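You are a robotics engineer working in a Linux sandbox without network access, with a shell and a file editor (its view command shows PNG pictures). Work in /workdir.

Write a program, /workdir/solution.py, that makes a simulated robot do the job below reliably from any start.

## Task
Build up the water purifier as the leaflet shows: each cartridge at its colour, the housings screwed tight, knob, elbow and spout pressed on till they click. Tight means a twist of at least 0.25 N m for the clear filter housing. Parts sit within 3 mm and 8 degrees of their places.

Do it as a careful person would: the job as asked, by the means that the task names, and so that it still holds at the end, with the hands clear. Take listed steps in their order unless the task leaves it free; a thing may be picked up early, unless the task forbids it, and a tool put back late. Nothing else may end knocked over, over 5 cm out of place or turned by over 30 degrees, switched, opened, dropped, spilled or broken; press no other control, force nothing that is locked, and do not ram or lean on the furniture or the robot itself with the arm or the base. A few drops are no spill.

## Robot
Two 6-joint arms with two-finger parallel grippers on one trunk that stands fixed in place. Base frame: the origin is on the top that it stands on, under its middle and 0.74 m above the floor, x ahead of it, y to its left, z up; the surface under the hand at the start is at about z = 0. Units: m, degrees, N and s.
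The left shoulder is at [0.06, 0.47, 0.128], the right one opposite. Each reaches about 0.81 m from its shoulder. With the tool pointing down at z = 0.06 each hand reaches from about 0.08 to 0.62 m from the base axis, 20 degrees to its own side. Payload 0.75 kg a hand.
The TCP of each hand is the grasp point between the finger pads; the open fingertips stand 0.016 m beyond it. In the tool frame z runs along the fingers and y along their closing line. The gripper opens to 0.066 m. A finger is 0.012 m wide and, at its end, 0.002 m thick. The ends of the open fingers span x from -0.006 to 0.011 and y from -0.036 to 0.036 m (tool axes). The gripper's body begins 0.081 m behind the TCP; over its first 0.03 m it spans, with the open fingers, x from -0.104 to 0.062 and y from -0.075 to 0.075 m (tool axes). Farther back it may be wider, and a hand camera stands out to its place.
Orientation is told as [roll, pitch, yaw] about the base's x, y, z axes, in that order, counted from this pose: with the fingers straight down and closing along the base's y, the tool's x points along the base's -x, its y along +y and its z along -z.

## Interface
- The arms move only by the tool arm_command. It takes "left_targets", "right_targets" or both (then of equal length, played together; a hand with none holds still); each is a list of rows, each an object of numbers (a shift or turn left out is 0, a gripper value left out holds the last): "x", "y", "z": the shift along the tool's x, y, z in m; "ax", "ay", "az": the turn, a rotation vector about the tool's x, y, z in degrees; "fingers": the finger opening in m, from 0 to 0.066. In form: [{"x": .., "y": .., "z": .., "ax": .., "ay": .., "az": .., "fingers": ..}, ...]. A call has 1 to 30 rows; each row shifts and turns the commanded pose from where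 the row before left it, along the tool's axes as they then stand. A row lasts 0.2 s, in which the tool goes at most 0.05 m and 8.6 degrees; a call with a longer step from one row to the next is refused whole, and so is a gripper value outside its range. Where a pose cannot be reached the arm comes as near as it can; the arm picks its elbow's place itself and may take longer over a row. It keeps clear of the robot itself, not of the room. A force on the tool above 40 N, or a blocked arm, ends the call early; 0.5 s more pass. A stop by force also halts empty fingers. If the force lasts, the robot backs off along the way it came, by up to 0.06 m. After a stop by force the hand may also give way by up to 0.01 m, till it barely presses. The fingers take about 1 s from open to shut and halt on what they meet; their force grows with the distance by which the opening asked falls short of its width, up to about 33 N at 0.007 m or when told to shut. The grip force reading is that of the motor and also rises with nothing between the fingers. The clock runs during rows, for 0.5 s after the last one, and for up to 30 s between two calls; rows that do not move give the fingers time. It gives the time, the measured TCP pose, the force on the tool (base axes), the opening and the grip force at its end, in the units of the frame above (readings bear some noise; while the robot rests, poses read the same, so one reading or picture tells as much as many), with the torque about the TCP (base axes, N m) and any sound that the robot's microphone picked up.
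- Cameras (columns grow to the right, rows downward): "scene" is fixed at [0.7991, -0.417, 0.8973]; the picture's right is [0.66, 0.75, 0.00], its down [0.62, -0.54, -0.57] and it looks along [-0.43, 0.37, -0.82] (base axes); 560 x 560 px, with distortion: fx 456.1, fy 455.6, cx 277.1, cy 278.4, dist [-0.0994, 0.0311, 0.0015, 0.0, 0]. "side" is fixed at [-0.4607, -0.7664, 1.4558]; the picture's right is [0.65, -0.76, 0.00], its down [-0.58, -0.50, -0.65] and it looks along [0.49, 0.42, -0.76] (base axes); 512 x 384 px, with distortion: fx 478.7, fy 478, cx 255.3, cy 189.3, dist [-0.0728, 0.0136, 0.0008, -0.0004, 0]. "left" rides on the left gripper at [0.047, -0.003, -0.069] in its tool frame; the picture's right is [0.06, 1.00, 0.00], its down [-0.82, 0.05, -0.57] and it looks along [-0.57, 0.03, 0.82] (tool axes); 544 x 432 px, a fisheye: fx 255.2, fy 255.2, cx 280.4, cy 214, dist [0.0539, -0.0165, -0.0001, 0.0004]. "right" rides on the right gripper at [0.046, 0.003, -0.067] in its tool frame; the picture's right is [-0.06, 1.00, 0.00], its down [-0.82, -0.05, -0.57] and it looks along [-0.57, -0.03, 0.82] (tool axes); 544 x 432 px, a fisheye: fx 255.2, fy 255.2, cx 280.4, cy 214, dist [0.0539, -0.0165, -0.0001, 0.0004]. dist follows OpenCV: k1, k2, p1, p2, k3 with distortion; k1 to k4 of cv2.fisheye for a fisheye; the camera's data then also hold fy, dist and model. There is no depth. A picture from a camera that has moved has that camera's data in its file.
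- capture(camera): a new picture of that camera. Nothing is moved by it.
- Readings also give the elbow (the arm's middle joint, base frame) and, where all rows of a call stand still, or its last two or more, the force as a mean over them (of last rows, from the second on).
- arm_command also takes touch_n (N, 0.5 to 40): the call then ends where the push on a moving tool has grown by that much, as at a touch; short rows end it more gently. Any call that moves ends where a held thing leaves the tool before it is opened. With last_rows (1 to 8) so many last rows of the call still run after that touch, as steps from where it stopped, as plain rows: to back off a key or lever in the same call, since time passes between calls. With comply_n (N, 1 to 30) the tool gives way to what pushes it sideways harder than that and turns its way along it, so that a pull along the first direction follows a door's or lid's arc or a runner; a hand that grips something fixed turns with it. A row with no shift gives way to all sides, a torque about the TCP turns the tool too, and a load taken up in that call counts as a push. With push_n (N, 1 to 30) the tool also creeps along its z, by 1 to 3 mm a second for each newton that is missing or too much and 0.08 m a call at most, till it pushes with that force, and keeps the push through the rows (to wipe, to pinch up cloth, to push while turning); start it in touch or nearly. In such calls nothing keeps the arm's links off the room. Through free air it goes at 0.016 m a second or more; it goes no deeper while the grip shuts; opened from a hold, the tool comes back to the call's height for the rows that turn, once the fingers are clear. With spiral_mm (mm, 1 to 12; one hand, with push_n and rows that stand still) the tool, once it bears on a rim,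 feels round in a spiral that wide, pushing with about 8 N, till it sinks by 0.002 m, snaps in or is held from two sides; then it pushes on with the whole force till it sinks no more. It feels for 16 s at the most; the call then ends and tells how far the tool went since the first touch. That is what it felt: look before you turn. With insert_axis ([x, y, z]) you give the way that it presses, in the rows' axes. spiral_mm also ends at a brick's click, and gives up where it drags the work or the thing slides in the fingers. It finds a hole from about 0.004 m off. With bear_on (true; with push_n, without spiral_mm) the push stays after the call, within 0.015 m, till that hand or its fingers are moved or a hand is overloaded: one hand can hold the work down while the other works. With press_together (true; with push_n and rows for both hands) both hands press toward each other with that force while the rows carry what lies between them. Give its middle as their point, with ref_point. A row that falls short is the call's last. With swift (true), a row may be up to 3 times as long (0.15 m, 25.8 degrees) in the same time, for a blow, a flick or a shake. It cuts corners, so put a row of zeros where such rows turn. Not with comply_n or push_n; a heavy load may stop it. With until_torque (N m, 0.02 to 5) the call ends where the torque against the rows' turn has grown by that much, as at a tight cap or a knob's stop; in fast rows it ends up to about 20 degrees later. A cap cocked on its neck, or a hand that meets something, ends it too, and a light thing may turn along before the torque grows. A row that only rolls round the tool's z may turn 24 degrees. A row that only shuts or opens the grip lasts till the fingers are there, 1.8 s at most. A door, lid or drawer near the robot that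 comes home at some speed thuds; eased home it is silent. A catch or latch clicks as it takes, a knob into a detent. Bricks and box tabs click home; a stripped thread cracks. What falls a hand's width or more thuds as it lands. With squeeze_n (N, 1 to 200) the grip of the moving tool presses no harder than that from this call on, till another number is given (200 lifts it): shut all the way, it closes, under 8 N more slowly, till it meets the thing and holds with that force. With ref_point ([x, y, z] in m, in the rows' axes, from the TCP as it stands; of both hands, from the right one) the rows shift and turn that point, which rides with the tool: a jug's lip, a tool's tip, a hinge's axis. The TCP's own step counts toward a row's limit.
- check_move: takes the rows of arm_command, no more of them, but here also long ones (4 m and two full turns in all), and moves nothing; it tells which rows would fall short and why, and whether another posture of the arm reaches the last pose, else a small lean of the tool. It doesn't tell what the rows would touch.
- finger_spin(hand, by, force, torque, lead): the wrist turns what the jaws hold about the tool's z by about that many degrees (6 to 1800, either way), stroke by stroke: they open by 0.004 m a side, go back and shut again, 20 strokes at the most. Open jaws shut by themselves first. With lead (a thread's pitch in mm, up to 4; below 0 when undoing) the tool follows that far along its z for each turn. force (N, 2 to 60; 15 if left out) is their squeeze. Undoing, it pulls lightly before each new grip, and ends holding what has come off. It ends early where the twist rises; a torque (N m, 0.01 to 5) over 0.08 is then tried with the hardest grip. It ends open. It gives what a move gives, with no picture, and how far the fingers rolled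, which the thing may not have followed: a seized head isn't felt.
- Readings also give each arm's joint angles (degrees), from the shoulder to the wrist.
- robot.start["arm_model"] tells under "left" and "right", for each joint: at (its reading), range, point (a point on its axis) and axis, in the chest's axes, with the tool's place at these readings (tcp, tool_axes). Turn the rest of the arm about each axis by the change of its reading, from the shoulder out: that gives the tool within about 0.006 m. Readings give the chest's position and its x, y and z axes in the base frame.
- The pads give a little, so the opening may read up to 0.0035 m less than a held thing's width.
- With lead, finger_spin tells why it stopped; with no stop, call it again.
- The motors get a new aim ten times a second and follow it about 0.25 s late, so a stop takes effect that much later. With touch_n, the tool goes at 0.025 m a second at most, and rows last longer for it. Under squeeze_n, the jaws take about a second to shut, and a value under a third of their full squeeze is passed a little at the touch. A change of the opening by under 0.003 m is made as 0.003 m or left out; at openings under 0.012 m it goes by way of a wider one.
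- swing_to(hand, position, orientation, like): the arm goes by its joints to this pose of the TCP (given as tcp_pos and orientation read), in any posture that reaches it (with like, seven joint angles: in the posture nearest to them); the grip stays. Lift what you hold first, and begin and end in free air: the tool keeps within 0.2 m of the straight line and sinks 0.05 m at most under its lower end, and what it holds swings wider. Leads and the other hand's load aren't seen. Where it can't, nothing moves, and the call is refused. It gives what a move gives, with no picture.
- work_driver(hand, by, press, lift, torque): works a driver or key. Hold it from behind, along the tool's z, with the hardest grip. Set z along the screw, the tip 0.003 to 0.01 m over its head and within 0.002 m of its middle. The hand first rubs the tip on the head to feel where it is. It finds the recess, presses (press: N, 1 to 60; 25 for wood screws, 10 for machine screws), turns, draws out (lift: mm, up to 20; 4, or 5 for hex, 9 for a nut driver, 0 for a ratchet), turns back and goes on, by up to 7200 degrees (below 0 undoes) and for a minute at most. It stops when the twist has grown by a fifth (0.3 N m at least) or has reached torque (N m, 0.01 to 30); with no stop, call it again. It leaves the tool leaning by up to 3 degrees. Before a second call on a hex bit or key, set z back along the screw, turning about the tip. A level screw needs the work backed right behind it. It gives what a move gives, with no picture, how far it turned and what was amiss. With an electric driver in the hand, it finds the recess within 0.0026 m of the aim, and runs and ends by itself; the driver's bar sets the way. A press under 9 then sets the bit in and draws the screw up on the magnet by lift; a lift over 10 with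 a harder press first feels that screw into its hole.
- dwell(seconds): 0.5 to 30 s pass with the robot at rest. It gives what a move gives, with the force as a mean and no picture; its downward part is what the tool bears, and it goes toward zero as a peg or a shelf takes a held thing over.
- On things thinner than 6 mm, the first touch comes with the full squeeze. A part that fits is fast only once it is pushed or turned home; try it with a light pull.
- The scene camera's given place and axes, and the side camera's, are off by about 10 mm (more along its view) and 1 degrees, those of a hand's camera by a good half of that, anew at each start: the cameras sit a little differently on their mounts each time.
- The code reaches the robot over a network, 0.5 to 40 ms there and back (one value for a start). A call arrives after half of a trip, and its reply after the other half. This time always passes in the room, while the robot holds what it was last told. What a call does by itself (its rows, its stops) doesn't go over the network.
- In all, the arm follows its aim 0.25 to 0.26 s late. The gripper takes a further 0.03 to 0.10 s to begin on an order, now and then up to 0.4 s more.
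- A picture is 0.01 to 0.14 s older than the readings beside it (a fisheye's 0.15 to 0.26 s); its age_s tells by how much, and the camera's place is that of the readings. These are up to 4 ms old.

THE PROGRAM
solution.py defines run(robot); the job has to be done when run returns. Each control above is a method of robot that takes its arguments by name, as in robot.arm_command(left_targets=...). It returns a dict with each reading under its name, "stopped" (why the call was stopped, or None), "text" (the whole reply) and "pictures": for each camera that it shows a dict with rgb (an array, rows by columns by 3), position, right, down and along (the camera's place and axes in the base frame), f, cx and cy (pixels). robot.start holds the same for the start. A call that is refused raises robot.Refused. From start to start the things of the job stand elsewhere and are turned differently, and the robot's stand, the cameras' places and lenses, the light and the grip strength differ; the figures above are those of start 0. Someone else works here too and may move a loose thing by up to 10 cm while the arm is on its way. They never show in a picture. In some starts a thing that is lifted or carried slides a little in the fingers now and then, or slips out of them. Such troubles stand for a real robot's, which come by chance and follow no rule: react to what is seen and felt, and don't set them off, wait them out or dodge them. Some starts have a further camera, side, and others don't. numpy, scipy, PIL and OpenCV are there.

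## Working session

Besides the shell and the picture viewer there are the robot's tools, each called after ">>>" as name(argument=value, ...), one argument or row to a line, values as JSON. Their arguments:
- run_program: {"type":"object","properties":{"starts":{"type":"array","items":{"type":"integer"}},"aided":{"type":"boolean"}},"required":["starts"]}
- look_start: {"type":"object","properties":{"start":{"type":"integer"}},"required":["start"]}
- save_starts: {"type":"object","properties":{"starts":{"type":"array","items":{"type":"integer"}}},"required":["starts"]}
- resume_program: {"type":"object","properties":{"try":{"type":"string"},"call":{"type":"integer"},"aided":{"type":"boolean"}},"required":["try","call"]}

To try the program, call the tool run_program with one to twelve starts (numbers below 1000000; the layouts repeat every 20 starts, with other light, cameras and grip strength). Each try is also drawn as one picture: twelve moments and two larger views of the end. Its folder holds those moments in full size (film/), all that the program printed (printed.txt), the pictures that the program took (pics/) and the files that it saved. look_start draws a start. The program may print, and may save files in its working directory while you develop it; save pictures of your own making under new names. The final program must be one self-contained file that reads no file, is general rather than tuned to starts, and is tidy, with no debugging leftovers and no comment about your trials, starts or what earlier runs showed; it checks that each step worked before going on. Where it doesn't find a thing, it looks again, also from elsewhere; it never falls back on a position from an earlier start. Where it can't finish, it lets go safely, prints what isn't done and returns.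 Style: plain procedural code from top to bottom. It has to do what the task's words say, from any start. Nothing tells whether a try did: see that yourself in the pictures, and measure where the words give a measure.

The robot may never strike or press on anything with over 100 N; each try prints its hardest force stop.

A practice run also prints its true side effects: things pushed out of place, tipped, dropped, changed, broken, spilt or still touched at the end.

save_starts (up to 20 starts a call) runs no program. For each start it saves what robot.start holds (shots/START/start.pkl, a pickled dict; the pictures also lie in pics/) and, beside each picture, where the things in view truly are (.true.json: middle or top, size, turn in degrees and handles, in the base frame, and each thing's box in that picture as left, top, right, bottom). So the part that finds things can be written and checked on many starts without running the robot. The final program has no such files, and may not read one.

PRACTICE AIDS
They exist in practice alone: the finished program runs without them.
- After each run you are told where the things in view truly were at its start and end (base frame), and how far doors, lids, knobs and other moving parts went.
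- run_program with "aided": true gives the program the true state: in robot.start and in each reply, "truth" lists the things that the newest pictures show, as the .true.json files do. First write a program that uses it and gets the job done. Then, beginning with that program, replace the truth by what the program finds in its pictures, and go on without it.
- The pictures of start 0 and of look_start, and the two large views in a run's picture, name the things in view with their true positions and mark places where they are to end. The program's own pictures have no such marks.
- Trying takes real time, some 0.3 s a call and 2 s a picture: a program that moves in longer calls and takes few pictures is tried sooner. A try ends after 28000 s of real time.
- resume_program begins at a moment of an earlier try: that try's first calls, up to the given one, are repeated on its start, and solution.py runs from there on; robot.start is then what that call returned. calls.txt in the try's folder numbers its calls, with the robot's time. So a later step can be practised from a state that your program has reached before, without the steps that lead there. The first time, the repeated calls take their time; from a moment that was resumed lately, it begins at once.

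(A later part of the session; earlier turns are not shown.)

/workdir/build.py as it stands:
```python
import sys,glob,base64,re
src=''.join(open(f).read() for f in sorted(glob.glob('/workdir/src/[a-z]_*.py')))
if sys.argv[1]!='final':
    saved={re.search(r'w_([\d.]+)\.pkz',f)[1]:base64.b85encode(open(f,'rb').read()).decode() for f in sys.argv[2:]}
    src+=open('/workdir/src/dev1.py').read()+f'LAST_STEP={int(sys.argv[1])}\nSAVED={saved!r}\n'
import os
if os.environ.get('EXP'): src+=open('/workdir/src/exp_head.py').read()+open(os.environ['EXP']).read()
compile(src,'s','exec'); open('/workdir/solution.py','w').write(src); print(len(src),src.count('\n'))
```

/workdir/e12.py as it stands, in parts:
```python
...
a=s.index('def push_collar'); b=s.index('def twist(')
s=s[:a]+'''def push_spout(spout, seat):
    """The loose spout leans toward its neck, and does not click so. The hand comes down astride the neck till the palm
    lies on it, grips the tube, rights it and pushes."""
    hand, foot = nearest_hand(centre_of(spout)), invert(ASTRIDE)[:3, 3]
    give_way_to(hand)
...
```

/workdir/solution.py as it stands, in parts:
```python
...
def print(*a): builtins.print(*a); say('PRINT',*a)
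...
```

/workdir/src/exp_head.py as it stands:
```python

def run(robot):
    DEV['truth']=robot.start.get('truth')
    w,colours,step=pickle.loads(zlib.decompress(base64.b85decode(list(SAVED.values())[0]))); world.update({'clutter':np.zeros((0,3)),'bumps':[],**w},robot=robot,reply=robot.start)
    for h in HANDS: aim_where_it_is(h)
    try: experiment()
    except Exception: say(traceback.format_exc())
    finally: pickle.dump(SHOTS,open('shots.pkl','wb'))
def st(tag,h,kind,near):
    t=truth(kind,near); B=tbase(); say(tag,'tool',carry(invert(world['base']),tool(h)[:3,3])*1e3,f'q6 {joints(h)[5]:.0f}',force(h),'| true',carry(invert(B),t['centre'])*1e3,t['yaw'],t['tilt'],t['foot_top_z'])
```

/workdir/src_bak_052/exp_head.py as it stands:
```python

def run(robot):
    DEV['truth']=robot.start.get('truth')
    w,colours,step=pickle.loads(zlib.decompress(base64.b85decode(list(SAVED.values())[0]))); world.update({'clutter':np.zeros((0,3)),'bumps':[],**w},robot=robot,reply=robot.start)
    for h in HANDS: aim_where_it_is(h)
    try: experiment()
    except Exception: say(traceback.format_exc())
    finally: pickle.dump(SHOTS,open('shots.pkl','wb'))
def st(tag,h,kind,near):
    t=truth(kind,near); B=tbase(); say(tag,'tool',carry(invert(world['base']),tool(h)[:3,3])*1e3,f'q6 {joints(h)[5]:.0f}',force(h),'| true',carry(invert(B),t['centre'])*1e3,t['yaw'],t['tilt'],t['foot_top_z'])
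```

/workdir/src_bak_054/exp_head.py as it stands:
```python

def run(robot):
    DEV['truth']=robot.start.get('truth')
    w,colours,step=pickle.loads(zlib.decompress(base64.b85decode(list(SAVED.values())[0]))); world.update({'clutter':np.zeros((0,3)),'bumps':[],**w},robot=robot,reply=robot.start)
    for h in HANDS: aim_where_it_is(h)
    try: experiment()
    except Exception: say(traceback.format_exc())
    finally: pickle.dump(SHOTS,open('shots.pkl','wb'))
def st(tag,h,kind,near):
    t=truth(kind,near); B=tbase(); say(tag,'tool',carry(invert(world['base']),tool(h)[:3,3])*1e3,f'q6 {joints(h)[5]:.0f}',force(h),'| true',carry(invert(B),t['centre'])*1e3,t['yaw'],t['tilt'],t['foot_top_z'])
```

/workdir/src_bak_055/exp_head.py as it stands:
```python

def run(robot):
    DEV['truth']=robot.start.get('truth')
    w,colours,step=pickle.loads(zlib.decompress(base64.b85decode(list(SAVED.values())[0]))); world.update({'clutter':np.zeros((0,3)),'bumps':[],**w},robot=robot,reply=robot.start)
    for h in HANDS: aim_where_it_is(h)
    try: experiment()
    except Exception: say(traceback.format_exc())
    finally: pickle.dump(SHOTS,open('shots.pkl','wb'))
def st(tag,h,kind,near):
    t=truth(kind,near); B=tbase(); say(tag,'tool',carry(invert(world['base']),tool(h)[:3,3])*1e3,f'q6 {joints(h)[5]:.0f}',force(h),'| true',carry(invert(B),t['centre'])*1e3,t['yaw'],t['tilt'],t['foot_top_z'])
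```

```bash
cd /workdir && cp -r src src_bak_056 && python3 build.py final && awk '{ if (length($0)>140) print FILENAME": "FNR": "length($0) }' solution.py; python3 - <<'EOF'
import ast,re,collections
s=open('solution.py').read(); t=ast.parse(s)
names=collections.Counter(n.id for n in ast.walk(t) if isinstance(n,ast.Name) and isinstance(n.ctx,ast.Load))
defs=[n.name for n in t.body if isinstance(n,(ast.FunctionDef,ast.ClassDef))]
for n in t.body:
    if isinstance(n,ast.Assign):
        defs+=[x.id for tg in n.targets for x in ast.walk(tg) if isinstance(x,ast.Name)]
print('unused',[d for d in defs if not names[d]])
print('dups',[d for d,c in collections.Counter(defs).items() if c>1])
import builtins
allst={n.id for n in ast.walk(t) if isinstance(n,ast.Name) and isinstance(n.ctx,ast.Store)}|{a.arg for n in ast.walk(t) if isinstance(n,ast.arguments) for a in n.args+n.kwonlyargs+([n.vararg] if n.vararg else [])+([n.kwarg] if n.kwarg else [])}|{n.name for n in ast.walk(t) if isinstance(n,(ast.FunctionDef,ast.ClassDef))}|{n.name for n in ast.walk(t) if isinstance(n,ast.ExceptHandler)}
print('undefined',[n for n in names if n not in allst and not hasattr(builtins,n)])
for f in ast.walk(t):
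    if isinstance(f,ast.FunctionDef):
        ld={n.id for n in ast.walk(f) if isinstance(n,ast.Name) and isinstance(n.ctx,ast.Load)}
        st={n.id for n in ast.walk(f) if isinstance(n,ast.Name) and isinstance(n.ctx,ast.Store)}|{a.arg for a in f.args.args}
        u=[x for x in st-ld if x!='_']
        if u: print(f.name,u)
print(re.findall(r'.*(?:truth|open\(|pickle|start ?\d|trial|debug).*',s))
EOF
```

```text
112011 2209
unused ['run']
dups []
undefined ['np', 'functools', 'cv2', 'itertools', 'least_squares', 'contextlib']
[]
```

>>> run_program(
  starts=[140,141,142,143,144],
)

```text
start 140: the program ran to its end; ended at 1370 s after 1167 calls; force stops 0; side effects: none; picture: runs/056_start140/film.png
truly, at the start (base frame, m): purifier base middle [0.442, 0.027, 0.029], turned -91.0 degrees; red sealing ring middle [0.33, 0.438, 0.013], turned -102.0 degrees; white filter cartridge middle [0.466, 0.298, 0.047], turned 169.0 degrees; blue cartridge stopper middle [0.529, 0.3, 0.013], turned -139.0 degrees; red sealing ring middle [0.312, 0.352, 0.013], turned -102.0 degrees; black filter cartridge middle [0.434, 0.216, 0.047], turned -133.0 degrees; blue cartridge stopper middle [0.549, 0.474, 0.009], turned 156.0 degrees; red sealing ring middle [0.294, 0.266, 0.013], turned -102.0 degrees; orange filter cartridge middle [0.496, 0.403, 0.047], turned -102.0 degrees; blue cartridge stopper middle [0.377, 0.248, 0.013], turned -102.0 degrees; clear filter housing middle [0.48, -0.187, 0.061], turned -90.0 degrees; clear filter housing middle [0.512, -0.266, 0.032], turned -75.0 degrees; clear filter housing middle [0.511, -0.383, 0.061], turned -70.0 degrees; blue inlet elbow middle [0.412, -0.279, 0.012], turned -77.0 degrees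; black flow knob middle [0.281, -0.342, 0.014], turned 25.0 degrees; swan neck spout middle [0.359, -0.205, 0.076], turned -90.0 degrees
truly, at the end (base frame, m): purifier base middle [0.248, -0.002, 0.029], turned -6.0 degrees; red sealing ring middle [0.339, 0.017, 0.032], turned 114.0 degrees; white filter cartridge middle [0.163, 0.034, 0.087], turned 117.0 degrees; blue cartridge stopper middle [0.339, 0.016, 0.13], turned -115.0 degrees; red sealing ring middle [0.163, 0.034, 0.032], turned -57.0 degrees; black filter cartridge middle [0.25, 0.025, 0.087], turned -153.0 degrees; blue cartridge stopper middle [0.25, 0.026, 0.13], turned 58.0 degrees; red sealing ring middle [0.25, 0.025, 0.032], turned -64.0 degrees; orange filter cartridge middle [0.338, 0.017, 0.087], turned -135.0 degrees; blue cartridge stopper middle [0.163, 0.035, 0.13], turned 148.0 degrees; clear filter housing middle [0.251, 0.026, 0.091], turned -24.0 degrees; clear filter housing middle [0.338, 0.017, 0.091], turned -116.0 degrees; clear filter housing middle [0.163, 0.034, 0.091], turned -8.0 degrees; blue inlet elbow middle [0.131, -0.047, 0.048], turned -5.0 degrees; black flow knob middle [0.244, -0.046, 0.044], turned 64.0 degrees; swan neck spout middle [0.354, -0.079, 0.095], turned -4.0 degrees
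housing 3: stopped in row 3 (right hand): the held thing left the tool; the commanded pose is now the measured one
The purifier is built up.

start 141: the program ran to its end; ended at 1339 s after 1147 calls; force stops 0; side effects: none; picture: runs/056_start141/film.png
truly, at the start (base frame, m): purifier base middle [0.415, -0.071, 0.029], turned -91.0 degrees; red sealing ring middle [0.26, 0.323, 0.013], turned -90.0 degrees; white filter cartridge middle [0.417, 0.22, 0.047], turned 123.0 degrees; blue cartridge stopper middle [0.485, 0.353, 0.013], turned -136.0 degrees; red sealing ring middle [0.26, 0.235, 0.013], turned -90.0 degrees; black filter cartridge middle [0.43, 0.147, 0.047], turned -90.0 degrees; blue cartridge stopper middle [0.345, 0.235, 0.013], turned -90.0 degrees; red sealing ring middle [0.26, 0.147, 0.013], turned -90.0 degrees; orange filter cartridge middle [0.441, 0.296, 0.047], turned -1.0 degrees; blue cartridge stopper middle [0.345, 0.147, 0.013], turned -90.0 degrees; clear filter housing middle [0.426, -0.283, 0.061], turned -89.0 degrees; clear filter housing middle [0.457, -0.389, 0.061], turned -89.0 degrees; clear filter housing middle [0.428, -0.459, 0.061], turned -89.0 degrees; blue inlet elbow middle [0.342, -0.429, 0.012], turned 38.0 degrees; black flow knob middle [0.257, -0.474, 0.014], turned -16.0 degrees; swan neck spout middle [0.305, -0.302, 0.076], turned -89.0 degrees
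truly, at the end (base frame, m): purifier base middle [0.248, -0.002, 0.029], turned -5.0 degrees; red sealing ring middle [0.162, 0.033, 0.032], turned -65.0 degrees; white filter cartridge middle [0.163, 0.033, 0.087], turned 117.0 degrees; blue cartridge stopper middle [0.163, 0.034, 0.13], turned 158.0 degrees; red sealing ring middle [0.338, 0.018, 0.032], turned -50.0 degrees; black filter cartridge middle [0.25, 0.025, 0.087], turned -81.0 degrees; blue cartridge stopper middle [0.25, 0.026, 0.13], turned 174.0 degrees; red sealing ring middle [0.25, 0.025, 0.032], turned -63.0 degrees; orange filter cartridge middle [0.338, 0.018, 0.087], turned -22.0 degrees; blue cartridge stopper middle [0.338, 0.019, 0.13], turned -170.0 degrees; clear filter housing middle [0.251, 0.026, 0.091], turned -39.0 degrees; clear filter housing middle [0.338, 0.018, 0.091], turned -39.0 degrees; clear filter housing middle [0.163, 0.033, 0.091], turned -69.0 degrees; blue inlet elbow middle [0.132, -0.048, 0.048], turned -4.0 degrees; black flow knob middle [0.245, -0.046, 0.044], turned -140.0 degrees; swan neck spout middle [0.354, -0.078, 0.095], turned -6.0 degrees
The purifier is built up.

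start 142: the program ran to its end; ended at 1415 s after 1185 calls; force stops 0; side effects: none; picture: runs/056_start142/film.png
truly, at the start (base frame, m): purifier base middle [0.324, 0.024, 0.029], turned -163.0 degrees; red sealing ring middle [0.26, 0.423, 0.013], turned -90.0 degrees; white filter cartridge middle [0.42, 0.34, 0.047], turned -173.0 degrees; blue cartridge stopper middle [0.357, 0.399, 0.013], turned -147.0 degrees; red sealing ring middle [0.26, 0.335, 0.013], turned -90.0 degrees; black filter cartridge middle [0.43, 0.247, 0.047], turned -90.0 degrees; blue cartridge stopper middle [0.36, 0.321, 0.013], turned -26.0 degrees; red sealing ring middle [0.26, 0.247, 0.013], turned -90.0 degrees; orange filter cartridge middle [0.43, 0.423, 0.047], turned -90.0 degrees; blue cartridge stopper middle [0.388, 0.177, 0.009], turned -94.0 degrees; clear filter housing middle [0.43, -0.187, 0.061], turned -90.0 degrees; clear filter housing middle [0.43, -0.275, 0.061], turned -90.0 degrees; clear filter housing middle [0.353, -0.482, 0.028], turned -8.0 degrees; blue inlet elbow middle [0.36, -0.266, 0.012], turned -82.0 degrees; black flow knob middle [0.246, -0.346, 0.014], turned 79.0 degrees; swan neck spout middle [0.309, -0.205, 0.076], turned -90.0 degrees
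truly, at the end (base frame, m): purifier base middle [0.254, 0.004, 0.029], turned -6.0 degrees; red sealing ring middle [0.343, 0.023, 0.032], turned -50.0 degrees; white filter cartridge middle [0.169, 0.041, 0.087], turned 121.0 degrees; blue cartridge stopper middle [0.257, 0.033, 0.13], turned 133.0 degrees; red sealing ring middle [0.256, 0.031, 0.032], turned -65.0 degrees; black filter cartridge middle [0.257, 0.033, 0.087], turned -81.0 degrees; blue cartridge stopper middle [0.168, 0.041, 0.13], turned -123.0 degrees; red sealing ring middle [0.169, 0.04, 0.032], turned -59.0 degrees; orange filter cartridge middle [0.344, 0.024, 0.087], turned -127.0 degrees; blue cartridge stopper middle [0.343, 0.024, 0.13], turned -70.0 degrees; clear filter housing middle [0.256, 0.032, 0.091], turned -42.0 degrees; clear filter housing middle [0.169, 0.041, 0.091], turned -71.0 degrees; clear filter housing middle [0.344, 0.023, 0.091], turned -142.0 degrees; blue inlet elbow middle [0.137, -0.04, 0.048], turned -6.0 degrees; black flow knob middle [0.249, -0.04, 0.044], turned 27.0 degrees; swan neck spout middle [0.359, -0.073, 0.095], turned -4.0 degrees
knob: it is no longer where it was seen
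The purifier is built up.

start 143: the program ran to its end; ended at 1282 s after 1094 calls; force stops 0; side effects: none; picture: runs/056_start143/film.png
truly, at the start (base frame, m): purifier base middle [0.359, -0.014, 0.029], turned 43.0 degrees; red sealing ring middle [0.31, 0.373, 0.013], turned -90.0 degrees; white filter cartridge middle [0.446, 0.319, 0.047], turned 173.0 degrees; blue cartridge stopper middle [0.528, 0.237, 0.013], turned -92.0 degrees; red sealing ring middle [0.31, 0.285, 0.013], turned -90.0 degrees; black filter cartridge middle [0.499, 0.174, 0.047], turned -107.0 degrees; blue cartridge stopper middle [0.448, 0.398, 0.013], turned 116.0 degrees; red sealing ring middle [0.31, 0.197, 0.013], turned -90.0 degrees; orange filter cartridge middle [0.511, 0.367, 0.047], turned 28.0 degrees; blue cartridge stopper middle [0.395, 0.197, 0.013], turned -90.0 degrees; clear filter housing middle [0.48, -0.237, 0.061], turned -90.0 degrees; clear filter housing middle [0.48, -0.325, 0.061], turned -90.0 degrees; clear filter housing middle [0.49, -0.399, 0.032], turned 139.0 degrees; blue inlet elbow middle [0.373, -0.35, 0.022], turned -90.0 degrees; black flow knob middle [0.289, -0.427, 0.014], turned 29.0 degrees; swan neck spout middle [0.359, -0.255, 0.076], turned -90.0 degrees
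truly, at the end (base frame, m): purifier base middle [0.247, 0.002, 0.029], turned -3.0 degrees; red sealing ring middle [0.335, 0.026, 0.032], turned -47.0 degrees; white filter cartridge middle [0.161, 0.034, 0.087], turned 90.0 degrees; blue cartridge stopper middle [0.248, 0.03, 0.13], turned -170.0 degrees; red sealing ring middle [0.16, 0.034, 0.032], turned -70.0 degrees; black filter cartridge middle [0.248, 0.03, 0.087], turned -64.0 degrees; blue cartridge stopper middle [0.336, 0.026, 0.13], turned 81.0 degrees; red sealing ring middle [0.247, 0.03, 0.032], turned -61.0 degrees; orange filter cartridge middle [0.336, 0.026, 0.087], turned -4.0 degrees; blue cartridge stopper middle [0.161, 0.035, 0.13], turned -93.0 degrees; clear filter housing middle [0.16, 0.034, 0.091], turned -99.0 degrees; clear filter housing middle [0.248, 0.03, 0.091], turned -36.0 degrees; clear filter housing middle [0.336, 0.026, 0.091], turned -91.0 degrees; blue inlet elbow middle [0.132, -0.048, 0.048], turned -3.0 degrees; black flow knob middle [0.245, -0.042, 0.044], turned 42.0 degrees; swan neck spout middle [0.355, -0.069, 0.095], turned -5.0 degrees
The purifier is built up.

start 144: the program ran to its end; ended at 1343 s after 1112 calls; force stops 0; side effects: none; picture: runs/056_start144/film.png
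truly, at the start (base frame, m): purifier base middle [0.344, 0.002, 0.029], turned 11.0 degrees; red sealing ring middle [0.31, 0.373, 0.013], turned -90.0 degrees; white filter cartridge middle [0.48, 0.257, 0.047], turned 170.0 degrees; blue cartridge stopper middle [0.559, 0.282, 0.01], turned -134.0 degrees; red sealing ring middle [0.31, 0.285, 0.013], turned -90.0 degrees; black filter cartridge middle [0.515, 0.174, 0.047], turned -9.0 degrees; blue cartridge stopper middle [0.396, 0.322, 0.013], turned -139.0 degrees; red sealing ring middle [0.31, 0.197, 0.013], turned -90.0 degrees; orange filter cartridge middle [0.45, 0.384, 0.047], turned -45.0 degrees; blue cartridge stopper middle [0.426, 0.18, 0.013], turned -155.0 degrees; clear filter housing middle [0.474, -0.234, 0.061], turned -90.0 degrees; clear filter housing middle [0.473, -0.322, 0.061], turned -90.0 degrees; clear filter housing middle [0.491, -0.399, 0.031], turned 149.0 degrees; blue inlet elbow middle [0.38, -0.287, 0.012], turned 39.0 degrees; black flow knob middle [0.301, -0.372, 0.014], turned 74.0 degrees; swan neck spout middle [0.353, -0.252, 0.076], turned -90.0 degrees
truly, at the end (base frame, m): purifier base middle [0.252, 0.006, 0.029], turned -2.0 degrees; red sealing ring middle [0.341, 0.029, 0.032], turned -48.0 degrees; white filter cartridge middle [0.166, 0.037, 0.087], turned 121.0 degrees; blue cartridge stopper middle [0.341, 0.03, 0.13], turned 179.0 degrees; red sealing ring middle [0.166, 0.038, 0.032], turned -69.0 degrees; black filter cartridge middle [0.253, 0.034, 0.087], turned 94.0 degrees; blue cartridge stopper middle [0.166, 0.037, 0.13], turned 114.0 degrees; red sealing ring middle [0.253, 0.033, 0.032], turned -62.0 degrees; orange filter cartridge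 middle [0.341, 0.03, 0.087], turned -79.0 degrees; blue cartridge stopper middle [0.253, 0.034, 0.13], turned -157.0 degrees; clear filter housing middle [0.165, 0.037, 0.091], turned 12.0 degrees; clear filter housing middle [0.253, 0.034, 0.091], turned -38.0 degrees; clear filter housing middle [0.341, 0.03, 0.091], turned -68.0 degrees; blue inlet elbow middle [0.138, -0.045, 0.048], turned -3.0 degrees; black flow knob middle [0.25, -0.038, 0.044], turned -78.0 degrees; swan neck spout middle [0.361, -0.065, 0.095], turned -4.0 degrees
The purifier is built up.
```

```bash
cd /workdir && ls runs/056_start140 runs/056_start140/film && cat runs/056_start140/printed.txt && tail -5 runs/056_start140/calls.txt | cut -c1-250 && cmp solution.py <(cat src/[a-z]_*.py) && echo same
```

```text
runs/056_start140:
calls.txt
film
film.png
pics
printed.txt
solution.py

runs/056_start140/film:
00_0s.png
01_32s.png
02_85s.png
03_138s.png
04_218s.png
05_320s.png
06_489s.png
07_667s.png
08_826s.png
09_968s.png
10_1190s.png
11_1370s.png
housing 3: stopped in row 3 (right hand): the held thing left the tool; the commanded pose is now the measured one
The purifier is built up.
1163 1365.5 s arm_command
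1164 1366.5 s dwell
1165 1366.5 s capture
1166 1367.5 s swing_to
1167 1370.1 s swing_to
same
```

View /workdir/runs/056_start140/film.png

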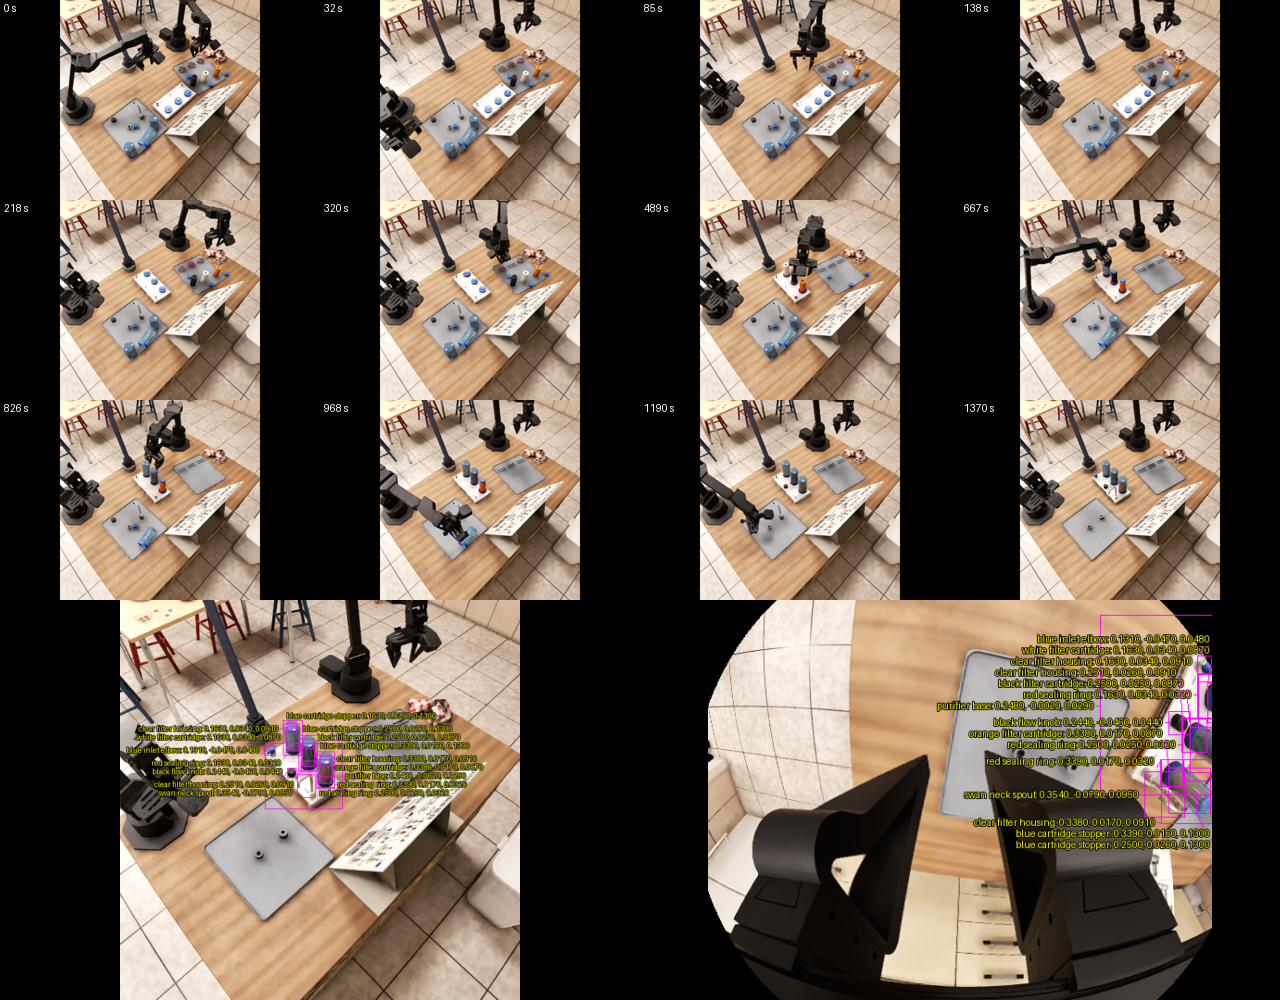

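```bash
cd /workdir && cat > endchk.py <<'EOF'
"""Each line of ends.txt: start; base x y yaw; 3 rings, white, black, orange, 3 stoppers, 3 housings (x y z, mm); elbow x y z yaw; knob x y z; spout x y z yaw."""
import numpy as np
B=[(-88,28),(0,28),(88,28)]
for line in open('ends.txt'):
    s,b,*p=[np.array(x.split(),float) for x in line.split(';')]
    a=np.radians(b[2]); R=np.array([[np.cos(a),np.sin(a),0],[-np.sin(a),np.cos(a),0],[0,0,1]])
    L=[R@(x[:3]-[b[0],b[1],0]) for x in p]
    by=lambda v:sorted(v,key=lambda x:x[0])
    got=by(L[0:3])+L[3:6]+by(L[6:9])+by(L[9:12])+L[12:]
    want=[(*q,z) for z in (32,87,130,91) for q in B]+[(-112,-55.5,48),(0,-44,44),(112,-66.5,95)]
    e=np.array(got)-want; d=np.linalg.norm(e,axis=1); t=[p[12][3]-b[2],p[14][3]-b[2]]
    print(int(s[0]),'worst offset %.1f mm (part %d), worst height %.0f mm'%(d.max(),d.argmax(),abs(e[:,2]).max()),'turns',t,'OK' if d.max()<3 and abs(e[:,2]).max()<0.5 and max(map(abs,t))<8 else 'FAIL')
EOF
cat > ends.txt <<'EOF'
140;248 -2 -6;339 17 32;163 34 32;250 25 32;163 34 87;250 25 87;338 17 87;339 16 130;250 26 130;163 35 130;251 26 91;338 17 91;163 34 91;131 -47 48 -5;244 -46 44;354 -79 95 -4
141;248 -2 -5;162 33 32;338 18 32;250 25 32;163 33 87;250 25 87;338 18 87;163 34 130;250 26 130;338 19 130;251 26 91;338 18 91;163 33 91;132 -48 48 -4;245 -46 44;354 -78 95 -6
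142;254 4 -6;343 23 32;256 31 32;169 40 32;169 41 87;257 33 87;344 24 87;257 33 130;168 41 130;343 24 130;256 32 91;169 41 91;344 23 91;137 -40 48 -6;249 -40 44;359 -73 95 -4
143;247 2 -3;335 26 32;160 34 32;247 30 32;161 34 87;248 30 87;336 26 87;248 30 130;336 26 130;161 35 130;160 34 91;248 30 91;336 26 91;132 -48 48 -3;245 -42 44;355 -69 95 -5
144;252 6 -2;341 29 32;166 38 32;253 33 32;166 37 87;253 34 87;341 30 87;341 30 130;166 37 130;253 34 130;165 37 91;253 34 91;341 30 91;138 -45 48 -3;250 -38 44;361 -65 95 -4
EOF
python3 endchk.py
```

```text
140 worst offset 1.8 mm (part 14), worst height 0 mm turns [np.float64(1.0), np.float64(2.0)] OK
141 worst offset 1.0 mm (part 1), worst height 0 mm turns [np.float64(1.0), np.float64(-1.0)] OK
142 worst offset 2.0 mm (part 8), worst height 0 mm turns [np.float64(0.0), np.float64(2.0)] OK
143 worst offset 1.5 mm (part 2), worst height 0 mm turns [np.float64(0.0), np.float64(-2.0)] OK
144 worst offset 1.9 mm (part 2), worst height 0 mm turns [np.float64(-1.0), np.float64(-2.0)] OK
```

>>> run_program(
  starts=[145,146,147,148,149],
)

```text
start 145: the program ran to its end; ended at 1310 s after 1112 calls; force stops 0; side effects: none; picture: runs/057_start145/film.png
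truly, at the start (base frame, m): purifier base middle [0.381, -0.048, 0.029], turned 2.0 degrees; red sealing ring middle [0.31, 0.323, 0.013], turned -90.0 degrees; white filter cartridge middle [0.51, 0.21, 0.047], turned 162.0 degrees; blue cartridge stopper middle [0.559, 0.298, 0.01], turned -157.0 degrees; red sealing ring middle [0.31, 0.235, 0.013], turned -90.0 degrees; black filter cartridge middle [0.48, 0.147, 0.047], turned -90.0 degrees; blue cartridge stopper middle [0.418, 0.22, 0.013], turned 102.0 degrees; red sealing ring middle [0.31, 0.147, 0.013], turned -90.0 degrees; orange filter cartridge middle [0.48, 0.323, 0.047], turned -90.0 degrees; blue cartridge stopper middle [0.472, 0.088, 0.009], turned 159.0 degrees; clear filter housing middle [0.448, -0.286, 0.032], turned -44.0 degrees; clear filter housing middle [0.51, -0.448, 0.032], turned 78.0 degrees; clear filter housing middle [0.522, -0.583, 0.028], turned 143.0 degrees; blue inlet elbow middle [0.377, -0.371, 0.012], turned 1.0 degrees; black flow knob middle [0.303, -0.546, 0.01], turned 126.0 degrees; swan neck spout middle [0.359, -0.305, 0.076], turned -90.0 degrees
truly, at the end (base frame, m): purifier base middle [0.25, 0.0, 0.029], turned -6.0 degrees; red sealing ring middle [0.34, 0.018, 0.032], turned -50.0 degrees; white filter cartridge middle [0.165, 0.036, 0.087], turned 171.0 degrees; blue cartridge stopper middle [0.339, 0.018, 0.13], turned 141.0 degrees; red sealing ring middle [0.252, 0.027, 0.032], turned -66.0 degrees; black filter cartridge middle [0.252, 0.027, 0.087], turned -81.0 degrees; blue cartridge stopper middle [0.165, 0.037, 0.13], turned 21.0 degrees; red sealing ring middle [0.165, 0.037, 0.032], turned -66.0 degrees; orange filter cartridge middle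 [0.34, 0.018, 0.087], turned -125.0 degrees; blue cartridge stopper middle [0.252, 0.027, 0.13], turned -117.0 degrees; clear filter housing middle [0.34, 0.018, 0.091], turned -75.0 degrees; clear filter housing middle [0.165, 0.037, 0.091], turned -105.0 degrees; clear filter housing middle [0.253, 0.027, 0.091], turned -101.0 degrees; blue inlet elbow middle [0.133, -0.044, 0.048], turned -3.0 degrees; black flow knob middle [0.245, -0.044, 0.044], turned 90.0 degrees; swan neck spout middle [0.352, -0.078, 0.095], turned -11.0 degrees
The purifier is built up.

start 146: the program ran to its end; ended at 1410 s after 1194 calls; force stops 0; side effects: none; picture: runs/057_start146/film.png
truly, at the start (base frame, m): purifier base middle [0.339, 0.031, 0.029], turned -95.0 degrees; red sealing ring middle [0.26, 0.423, 0.013], turned -90.0 degrees; white filter cartridge middle [0.409, 0.321, 0.047], turned -92.0 degrees; blue cartridge stopper middle [0.358, 0.435, 0.013], turned -2.0 degrees; red sealing ring middle [0.26, 0.335, 0.013], turned -90.0 degrees; black filter cartridge middle [0.453, 0.241, 0.047], turned -173.0 degrees; blue cartridge stopper middle [0.34, 0.356, 0.013], turned 11.0 degrees; red sealing ring middle [0.26, 0.247, 0.013], turned -90.0 degrees; orange filter cartridge middle [0.427, 0.399, 0.047], turned -48.0 degrees; blue cartridge stopper middle [0.462, 0.089, 0.009], turned 4.0 degrees; clear filter housing middle [0.43, -0.187, 0.061], turned -90.0 degrees; clear filter housing middle [0.444, -0.313, 0.032], turned -119.0 degrees; clear filter housing middle [0.334, -0.482, 0.028], turned -8.0 degrees; blue inlet elbow middle [0.368, -0.315, 0.012], turned -35.0 degrees; black flow knob middle [0.298, -0.365,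 0.014], turned 134.0 degrees; swan neck spout middle [0.309, -0.205, 0.076], turned -90.0 degrees
truly, at the end (base frame, m): purifier base middle [0.249, 0.0, 0.029], turned -5.0 degrees; red sealing ring middle [0.339, 0.019, 0.032], turned -60.0 degrees; white filter cartridge middle [0.164, 0.036, 0.087], turned -96.0 degrees; blue cartridge stopper middle [0.339, 0.02, 0.13], turned -79.0 degrees; red sealing ring middle [0.251, 0.027, 0.032], turned -55.0 degrees; black filter cartridge middle [0.252, 0.027, 0.087], turned 107.0 degrees; blue cartridge stopper middle [0.252, 0.026, 0.13], turned -52.0 degrees; red sealing ring middle [0.163, 0.036, 0.032], turned -79.0 degrees; orange filter cartridge middle [0.339, 0.019, 0.087], turned -84.0 degrees; blue cartridge stopper middle [0.164, 0.036, 0.13], turned 105.0 degrees; clear filter housing middle [0.164, 0.036, 0.091], turned -55.0 degrees; clear filter housing middle [0.252, 0.027, 0.091], turned -72.0 degrees; clear filter housing middle [0.339, 0.019, 0.091], turned -125.0 degrees; blue inlet elbow middle [0.133, -0.045, 0.048], turned -4.0 degrees; black flow knob middle [0.245, -0.044, 0.044], turned 115.0 degrees; swan neck spout middle [0.354, -0.077, 0.095], turned -6.0 degrees
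moving the base: stopped in row 4 (left hand): the held thing left the tool; the commanded pose is now the measured one
The purifier is built up.

start 147: the program ran to its end; ended at 1364 s after 1169 calls; force stops 0; side effects: none; picture: runs/057_start147/film.png
truly, at the start (base frame, m): purifier base middle [0.305, -0.07, 0.029], turned 170.0 degrees; red sealing ring middle [0.26, 0.323, 0.013], turned -90.0 degrees; white filter cartridge middle [0.401, 0.249, 0.047], turned -157.0 degrees; blue cartridge stopper middle [0.337, 0.194, 0.013], turned 167.0 degrees; red sealing ring middle [0.26, 0.235, 0.013], turned -90.0 degrees; black filter cartridge middle [0.43, 0.147, 0.047], turned -90.0 degrees; blue cartridge stopper middle [0.328, 0.262, 0.013], turned 52.0 degrees; red sealing ring middle [0.26, 0.147, 0.013], turned -90.0 degrees; orange filter cartridge middle [0.464, 0.348, 0.047], turned -36.0 degrees; blue cartridge stopper middle [0.345, 0.147, 0.013], turned -90.0 degrees; clear filter housing middle [0.43, -0.287, 0.061], turned -90.0 degrees; clear filter housing middle [0.4, -0.37, 0.032], turned -26.0 degrees; clear filter housing middle [0.399, -0.451, 0.032], turned -177.0 degrees; blue inlet elbow middle [0.323, -0.4, 0.022], turned -90.0 degrees; black flow knob middle [0.295, -0.549, 0.01], turned 71.0 degrees; swan neck spout middle [0.309, -0.305, 0.076], turned -90.0 degrees
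truly, at the end (base frame, m): purifier base middle [0.251, 0.003, 0.029], turned -4.0 degrees; red sealing ring middle [0.34, 0.024, 0.032], turned -49.0 degrees; white filter cartridge middle [0.165, 0.037, 0.087], turned 153.0 degrees; blue cartridge stopper middle [0.34, 0.025, 0.13], turned -169.0 degrees; red sealing ring middle [0.254, 0.031, 0.032], turned -71.0 degrees; black filter cartridge middle [0.253, 0.031, 0.087], turned -79.0 degrees; blue cartridge stopper middle [0.165, 0.037, 0.13], turned -73.0 degrees; red sealing ring middle [0.165, 0.037, 0.032], turned -63.0 degrees; orange filter cartridge middle [0.34, 0.024, 0.087], turned -71.0 degrees; blue cartridge stopper middle [0.253, 0.031, 0.13], turned -64.0 degrees; clear filter housing middle [0.165, 0.037, 0.091], turned -54.0 degrees; clear filter housing middle [0.341, 0.024, 0.091], turned -100.0 degrees; clear filter housing middle [0.253, 0.031, 0.091], turned -99.0 degrees; blue inlet elbow middle [0.136, -0.045, 0.048], turned -1.0 degrees; black flow knob middle [0.248, -0.041, 0.044], turned 36.0 degrees; swan neck spout middle [0.356, -0.071, 0.095], turned -8.0 degrees
housing 3: stopped in row 6 (right hand): the arm was blocked (hand on something outside); the commanded pose is now the measured one
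The purifier is built up.

start 148: the program ran to its end; ended at 1344 s after 1157 calls; force stops 0; side effects: none; picture: runs/057_start148/film.png
truly, at the start (base frame, m): purifier base middle [0.362, 0.081, 0.029], turned 23.0 degrees; red sealing ring middle [0.31, 0.473, 0.013], turned -90.0 degrees; white filter cartridge middle [0.517, 0.368, 0.047], turned 11.0 degrees; blue cartridge stopper middle [0.531, 0.46, 0.013], turned -4.0 degrees; red sealing ring middle [0.31, 0.385, 0.013], turned -90.0 degrees; black filter cartridge middle [0.501, 0.297, 0.047], turned -29.0 degrees; blue cartridge stopper middle [0.388, 0.401, 0.013], turned -146.0 degrees; red sealing ring middle [0.31, 0.297, 0.013], turned -90.0 degrees; orange filter cartridge middle [0.48, 0.473, 0.047], turned -90.0 degrees; blue cartridge stopper middle [0.395, 0.297, 0.013], turned -90.0 degrees; clear filter housing middle [0.46, -0.121, 0.061], turned -78.0 degrees; clear filter housing middle [0.491, -0.251, 0.032], turned 117.0 degrees; clear filter housing middle [0.428, -0.432, 0.028], turned 161.0 degrees; blue inlet elbow middle [0.374, -0.212, 0.012], turned 169.0 degrees; black flow knob middle [0.335, -0.398, 0.01], turned 89.0 degrees; swan neck spout middle [0.346, -0.164, 0.076], turned -78.0 degrees
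truly, at the end (base frame, m): purifier base middle [0.248, 0.001, 0.029], turned -5.0 degrees; red sealing ring middle [0.338, 0.02, 0.032], turned 143.0 degrees; white filter cartridge middle [0.162, 0.035, 0.087], turned 5.0 degrees; blue cartridge stopper middle [0.337, 0.021, 0.13], turned 6.0 degrees; red sealing ring middle [0.25, 0.028, 0.032], turned -65.0 degrees; black filter cartridge middle [0.25, 0.028, 0.087], turned -109.0 degrees; blue cartridge stopper middle [0.25, 0.029, 0.13], turned 164.0 degrees; red sealing ring middle [0.162, 0.036, 0.032], turned -66.0 degrees; orange filter cartridge middle [0.338, 0.021, 0.087], turned -140.0 degrees; blue cartridge stopper middle [0.163, 0.036, 0.13], turned -155.0 degrees; clear filter housing middle [0.163, 0.036, 0.091], turned -42.0 degrees; clear filter housing middle [0.338, 0.021, 0.091], turned -116.0 degrees; clear filter housing middle [0.25, 0.028, 0.091], turned -99.0 degrees; blue inlet elbow middle [0.132, -0.046, 0.048], turned -5.0 degrees; black flow knob middle [0.244, -0.043, 0.044], turned 175.0 degrees; swan neck spout middle [0.354, -0.075, 0.095], turned -5.0 degrees
sealing ring 3: it is not between the fingers as it should be
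elbow: it is no longer where it was seen
The purifier is built up.

start 149: the program ran to its end; ended at 1357 s after 1167 calls; force stops 0; side effects: none; picture: runs/057_start149/film.png
truly, at the start (base frame, m): purifier base middle [0.383, -0.012, 0.029], turned -44.0 degrees; red sealing ring middle [0.31, 0.373, 0.013], turned -90.0 degrees; white filter cartridge middle [0.468, 0.264, 0.047], turned -93.0 degrees; blue cartridge stopper middle [0.513, 0.434, 0.009], turned -122.0 degrees; red sealing ring middle [0.31, 0.285, 0.013], turned -90.0 degrees; black filter cartridge middle [0.5, 0.184, 0.047], turned -67.0 degrees; blue cartridge stopper middle [0.401, 0.35, 0.013], turned 91.0 degrees; red sealing ring middle [0.31, 0.197, 0.013], turned -90.0 degrees; orange filter cartridge middle [0.477, 0.341, 0.047], turned -150.0 degrees; blue cartridge stopper middle [0.436, 0.195, 0.013], turned -137.0 degrees; clear filter housing middle [0.48, -0.237, 0.061], turned -90.0 degrees; clear filter housing middle [0.484, -0.326, 0.032], turned -172.0 degrees; clear filter housing middle [0.503, -0.404, 0.061], turned 85.0 degrees; blue inlet elbow middle [0.414, -0.299, 0.012], turned -41.0 degrees; black flow knob middle [0.348, -0.346, 0.014], turned 15.0 degrees; swan neck spout middle [0.359, -0.255, 0.076], turned -90.0 degrees
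truly, at the end (base frame, m): purifier base middle [0.247, 0.003, 0.029], turned -7.0 degrees; red sealing ring middle [0.337, 0.02, 0.032], turned -52.0 degrees; white filter cartridge middle [0.163, 0.041, 0.087], turned -115.0 degrees; blue cartridge stopper middle [0.163, 0.042, 0.13], turned 157.0 degrees; red sealing ring middle [0.25, 0.031, 0.032], turned -69.0 degrees; black filter cartridge middle [0.25, 0.03, 0.087], turned -28.0 degrees; blue cartridge stopper middle [0.337, 0.021, 0.13], turned 11.0 degrees; red sealing ring middle [0.163, 0.041, 0.032], turned -66.0 degrees; orange filter cartridge middle [0.337, 0.02, 0.087], turned 174.0 degrees; blue cartridge stopper middle [0.25, 0.031, 0.13], turned 156.0 degrees; clear filter housing middle [0.25, 0.031, 0.091], turned -57.0 degrees; clear filter housing middle [0.338, 0.02, 0.091], turned -101.0 degrees; clear filter housing middle [0.163, 0.042, 0.091], turned 148.0 degrees; blue inlet elbow middle [0.13, -0.038, 0.048], turned -4.0 degrees; black flow knob middle [0.242, -0.04, 0.044], turned -7.0 degrees; swan neck spout middle [0.35, -0.076, 0.095], turned -7.0 degrees
moving the base: stopped in row 3 (left hand): the held thing left the tool; the commanded pose is now the measured one
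The purifier is built up.
```

```bash
cd /workdir && cat >> ends.txt <<'EOF'
145;250 0 -6;340 18 32;252 27 32;165 37 32;165 36 87;252 27 87;340 18 87;339 18 130;165 37 130;252 27 130;340 18 91;165 37 91;253 27 91;133 -44 48 -3;245 -44 44;352 -78 95 -11
146;249 0 -5;339 19 32;251 27 32;163 36 32;164 36 87;252 27 87;339 19 87;339 20 130;252 26 130;164 36 130;164 36 91;252 27 91;339 19 91;133 -45 48 -4;245 -44 44;354 -77 95 -6
147;251 3 -4;340 24 32;254 31 32;165 37 32;165 37 87;253 31 87;340 24 87;340 25 130;165 37 130;253 31 130;165 37 91;341 24 91;253 31 91;136 -45 48 -1;248 -41 44;356 -71 95 -8
148;248 1 -5;338 20 32;250 28 32;162 36 32;162 35 87;250 28 87;338 21 87;337 21 130;250 29 130;163 36 130;163 36 91;338 21 91;250 28 91;132 -46 48 -5;244 -43 44;354 -75 95 -5
149;247 3 -7;337 20 32;250 31 32;163 41 32;163 41 87;250 30 87;337 20 87;163 42 130;337 21 130;250 31 130;250 31 91;338 20 91;163 42 91;130 -38 48 -4;242 -40 44;350 -76 95 -7
EOF
python3 endchk.py; for s in 145 146 147 148 149; do grep -ci "thud" runs/057_start$s/calls.txt; done; head -3 runs/057_start147/calls.txt
```

```text
140 worst offset 1.8 mm (part 14), worst height 0 mm turns [np.float64(1.0), np.float64(2.0)] OK
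141 worst offset 1.0 mm (part 1), worst height 0 mm turns [np.float64(1.0), np.float64(-1.0)] OK
142 worst offset 2.0 mm (part 8), worst height 0 mm turns [np.float64(0.0), np.float64(2.0)] OK
143 worst offset 1.5 mm (part 2), worst height 0 mm turns [np.float64(0.0), np.float64(-2.0)] OK
144 worst offset 1.9 mm (part 2), worst height 0 mm turns [np.float64(-1.0), np.float64(-2.0)] OK
145 worst offset 2.4 mm (part 14), worst height 0 mm turns [np.float64(3.0), np.float64(-5.0)] OK
146 worst offset 2.0 mm (part 7), worst height 0 mm turns [np.float64(1.0), np.float64(-1.0)] OK
147 worst offset 2.1 mm (part 14), worst height 0 mm turns [np.float64(3.0), np.float64(-4.0)] OK
148 worst offset 1.7 mm (part 3), worst height 0 mm turns [np.float64(0.0), np.float64(0.0)] OK
149 worst offset 1.2 mm (part 8), worst height 0 mm turns [np.float64(3.0), np.float64(0.0)] OK
0
0
0
0
0
1 0.8 s swing_to
2 2.1 s swing_to
3 2.9 s swing_to
```

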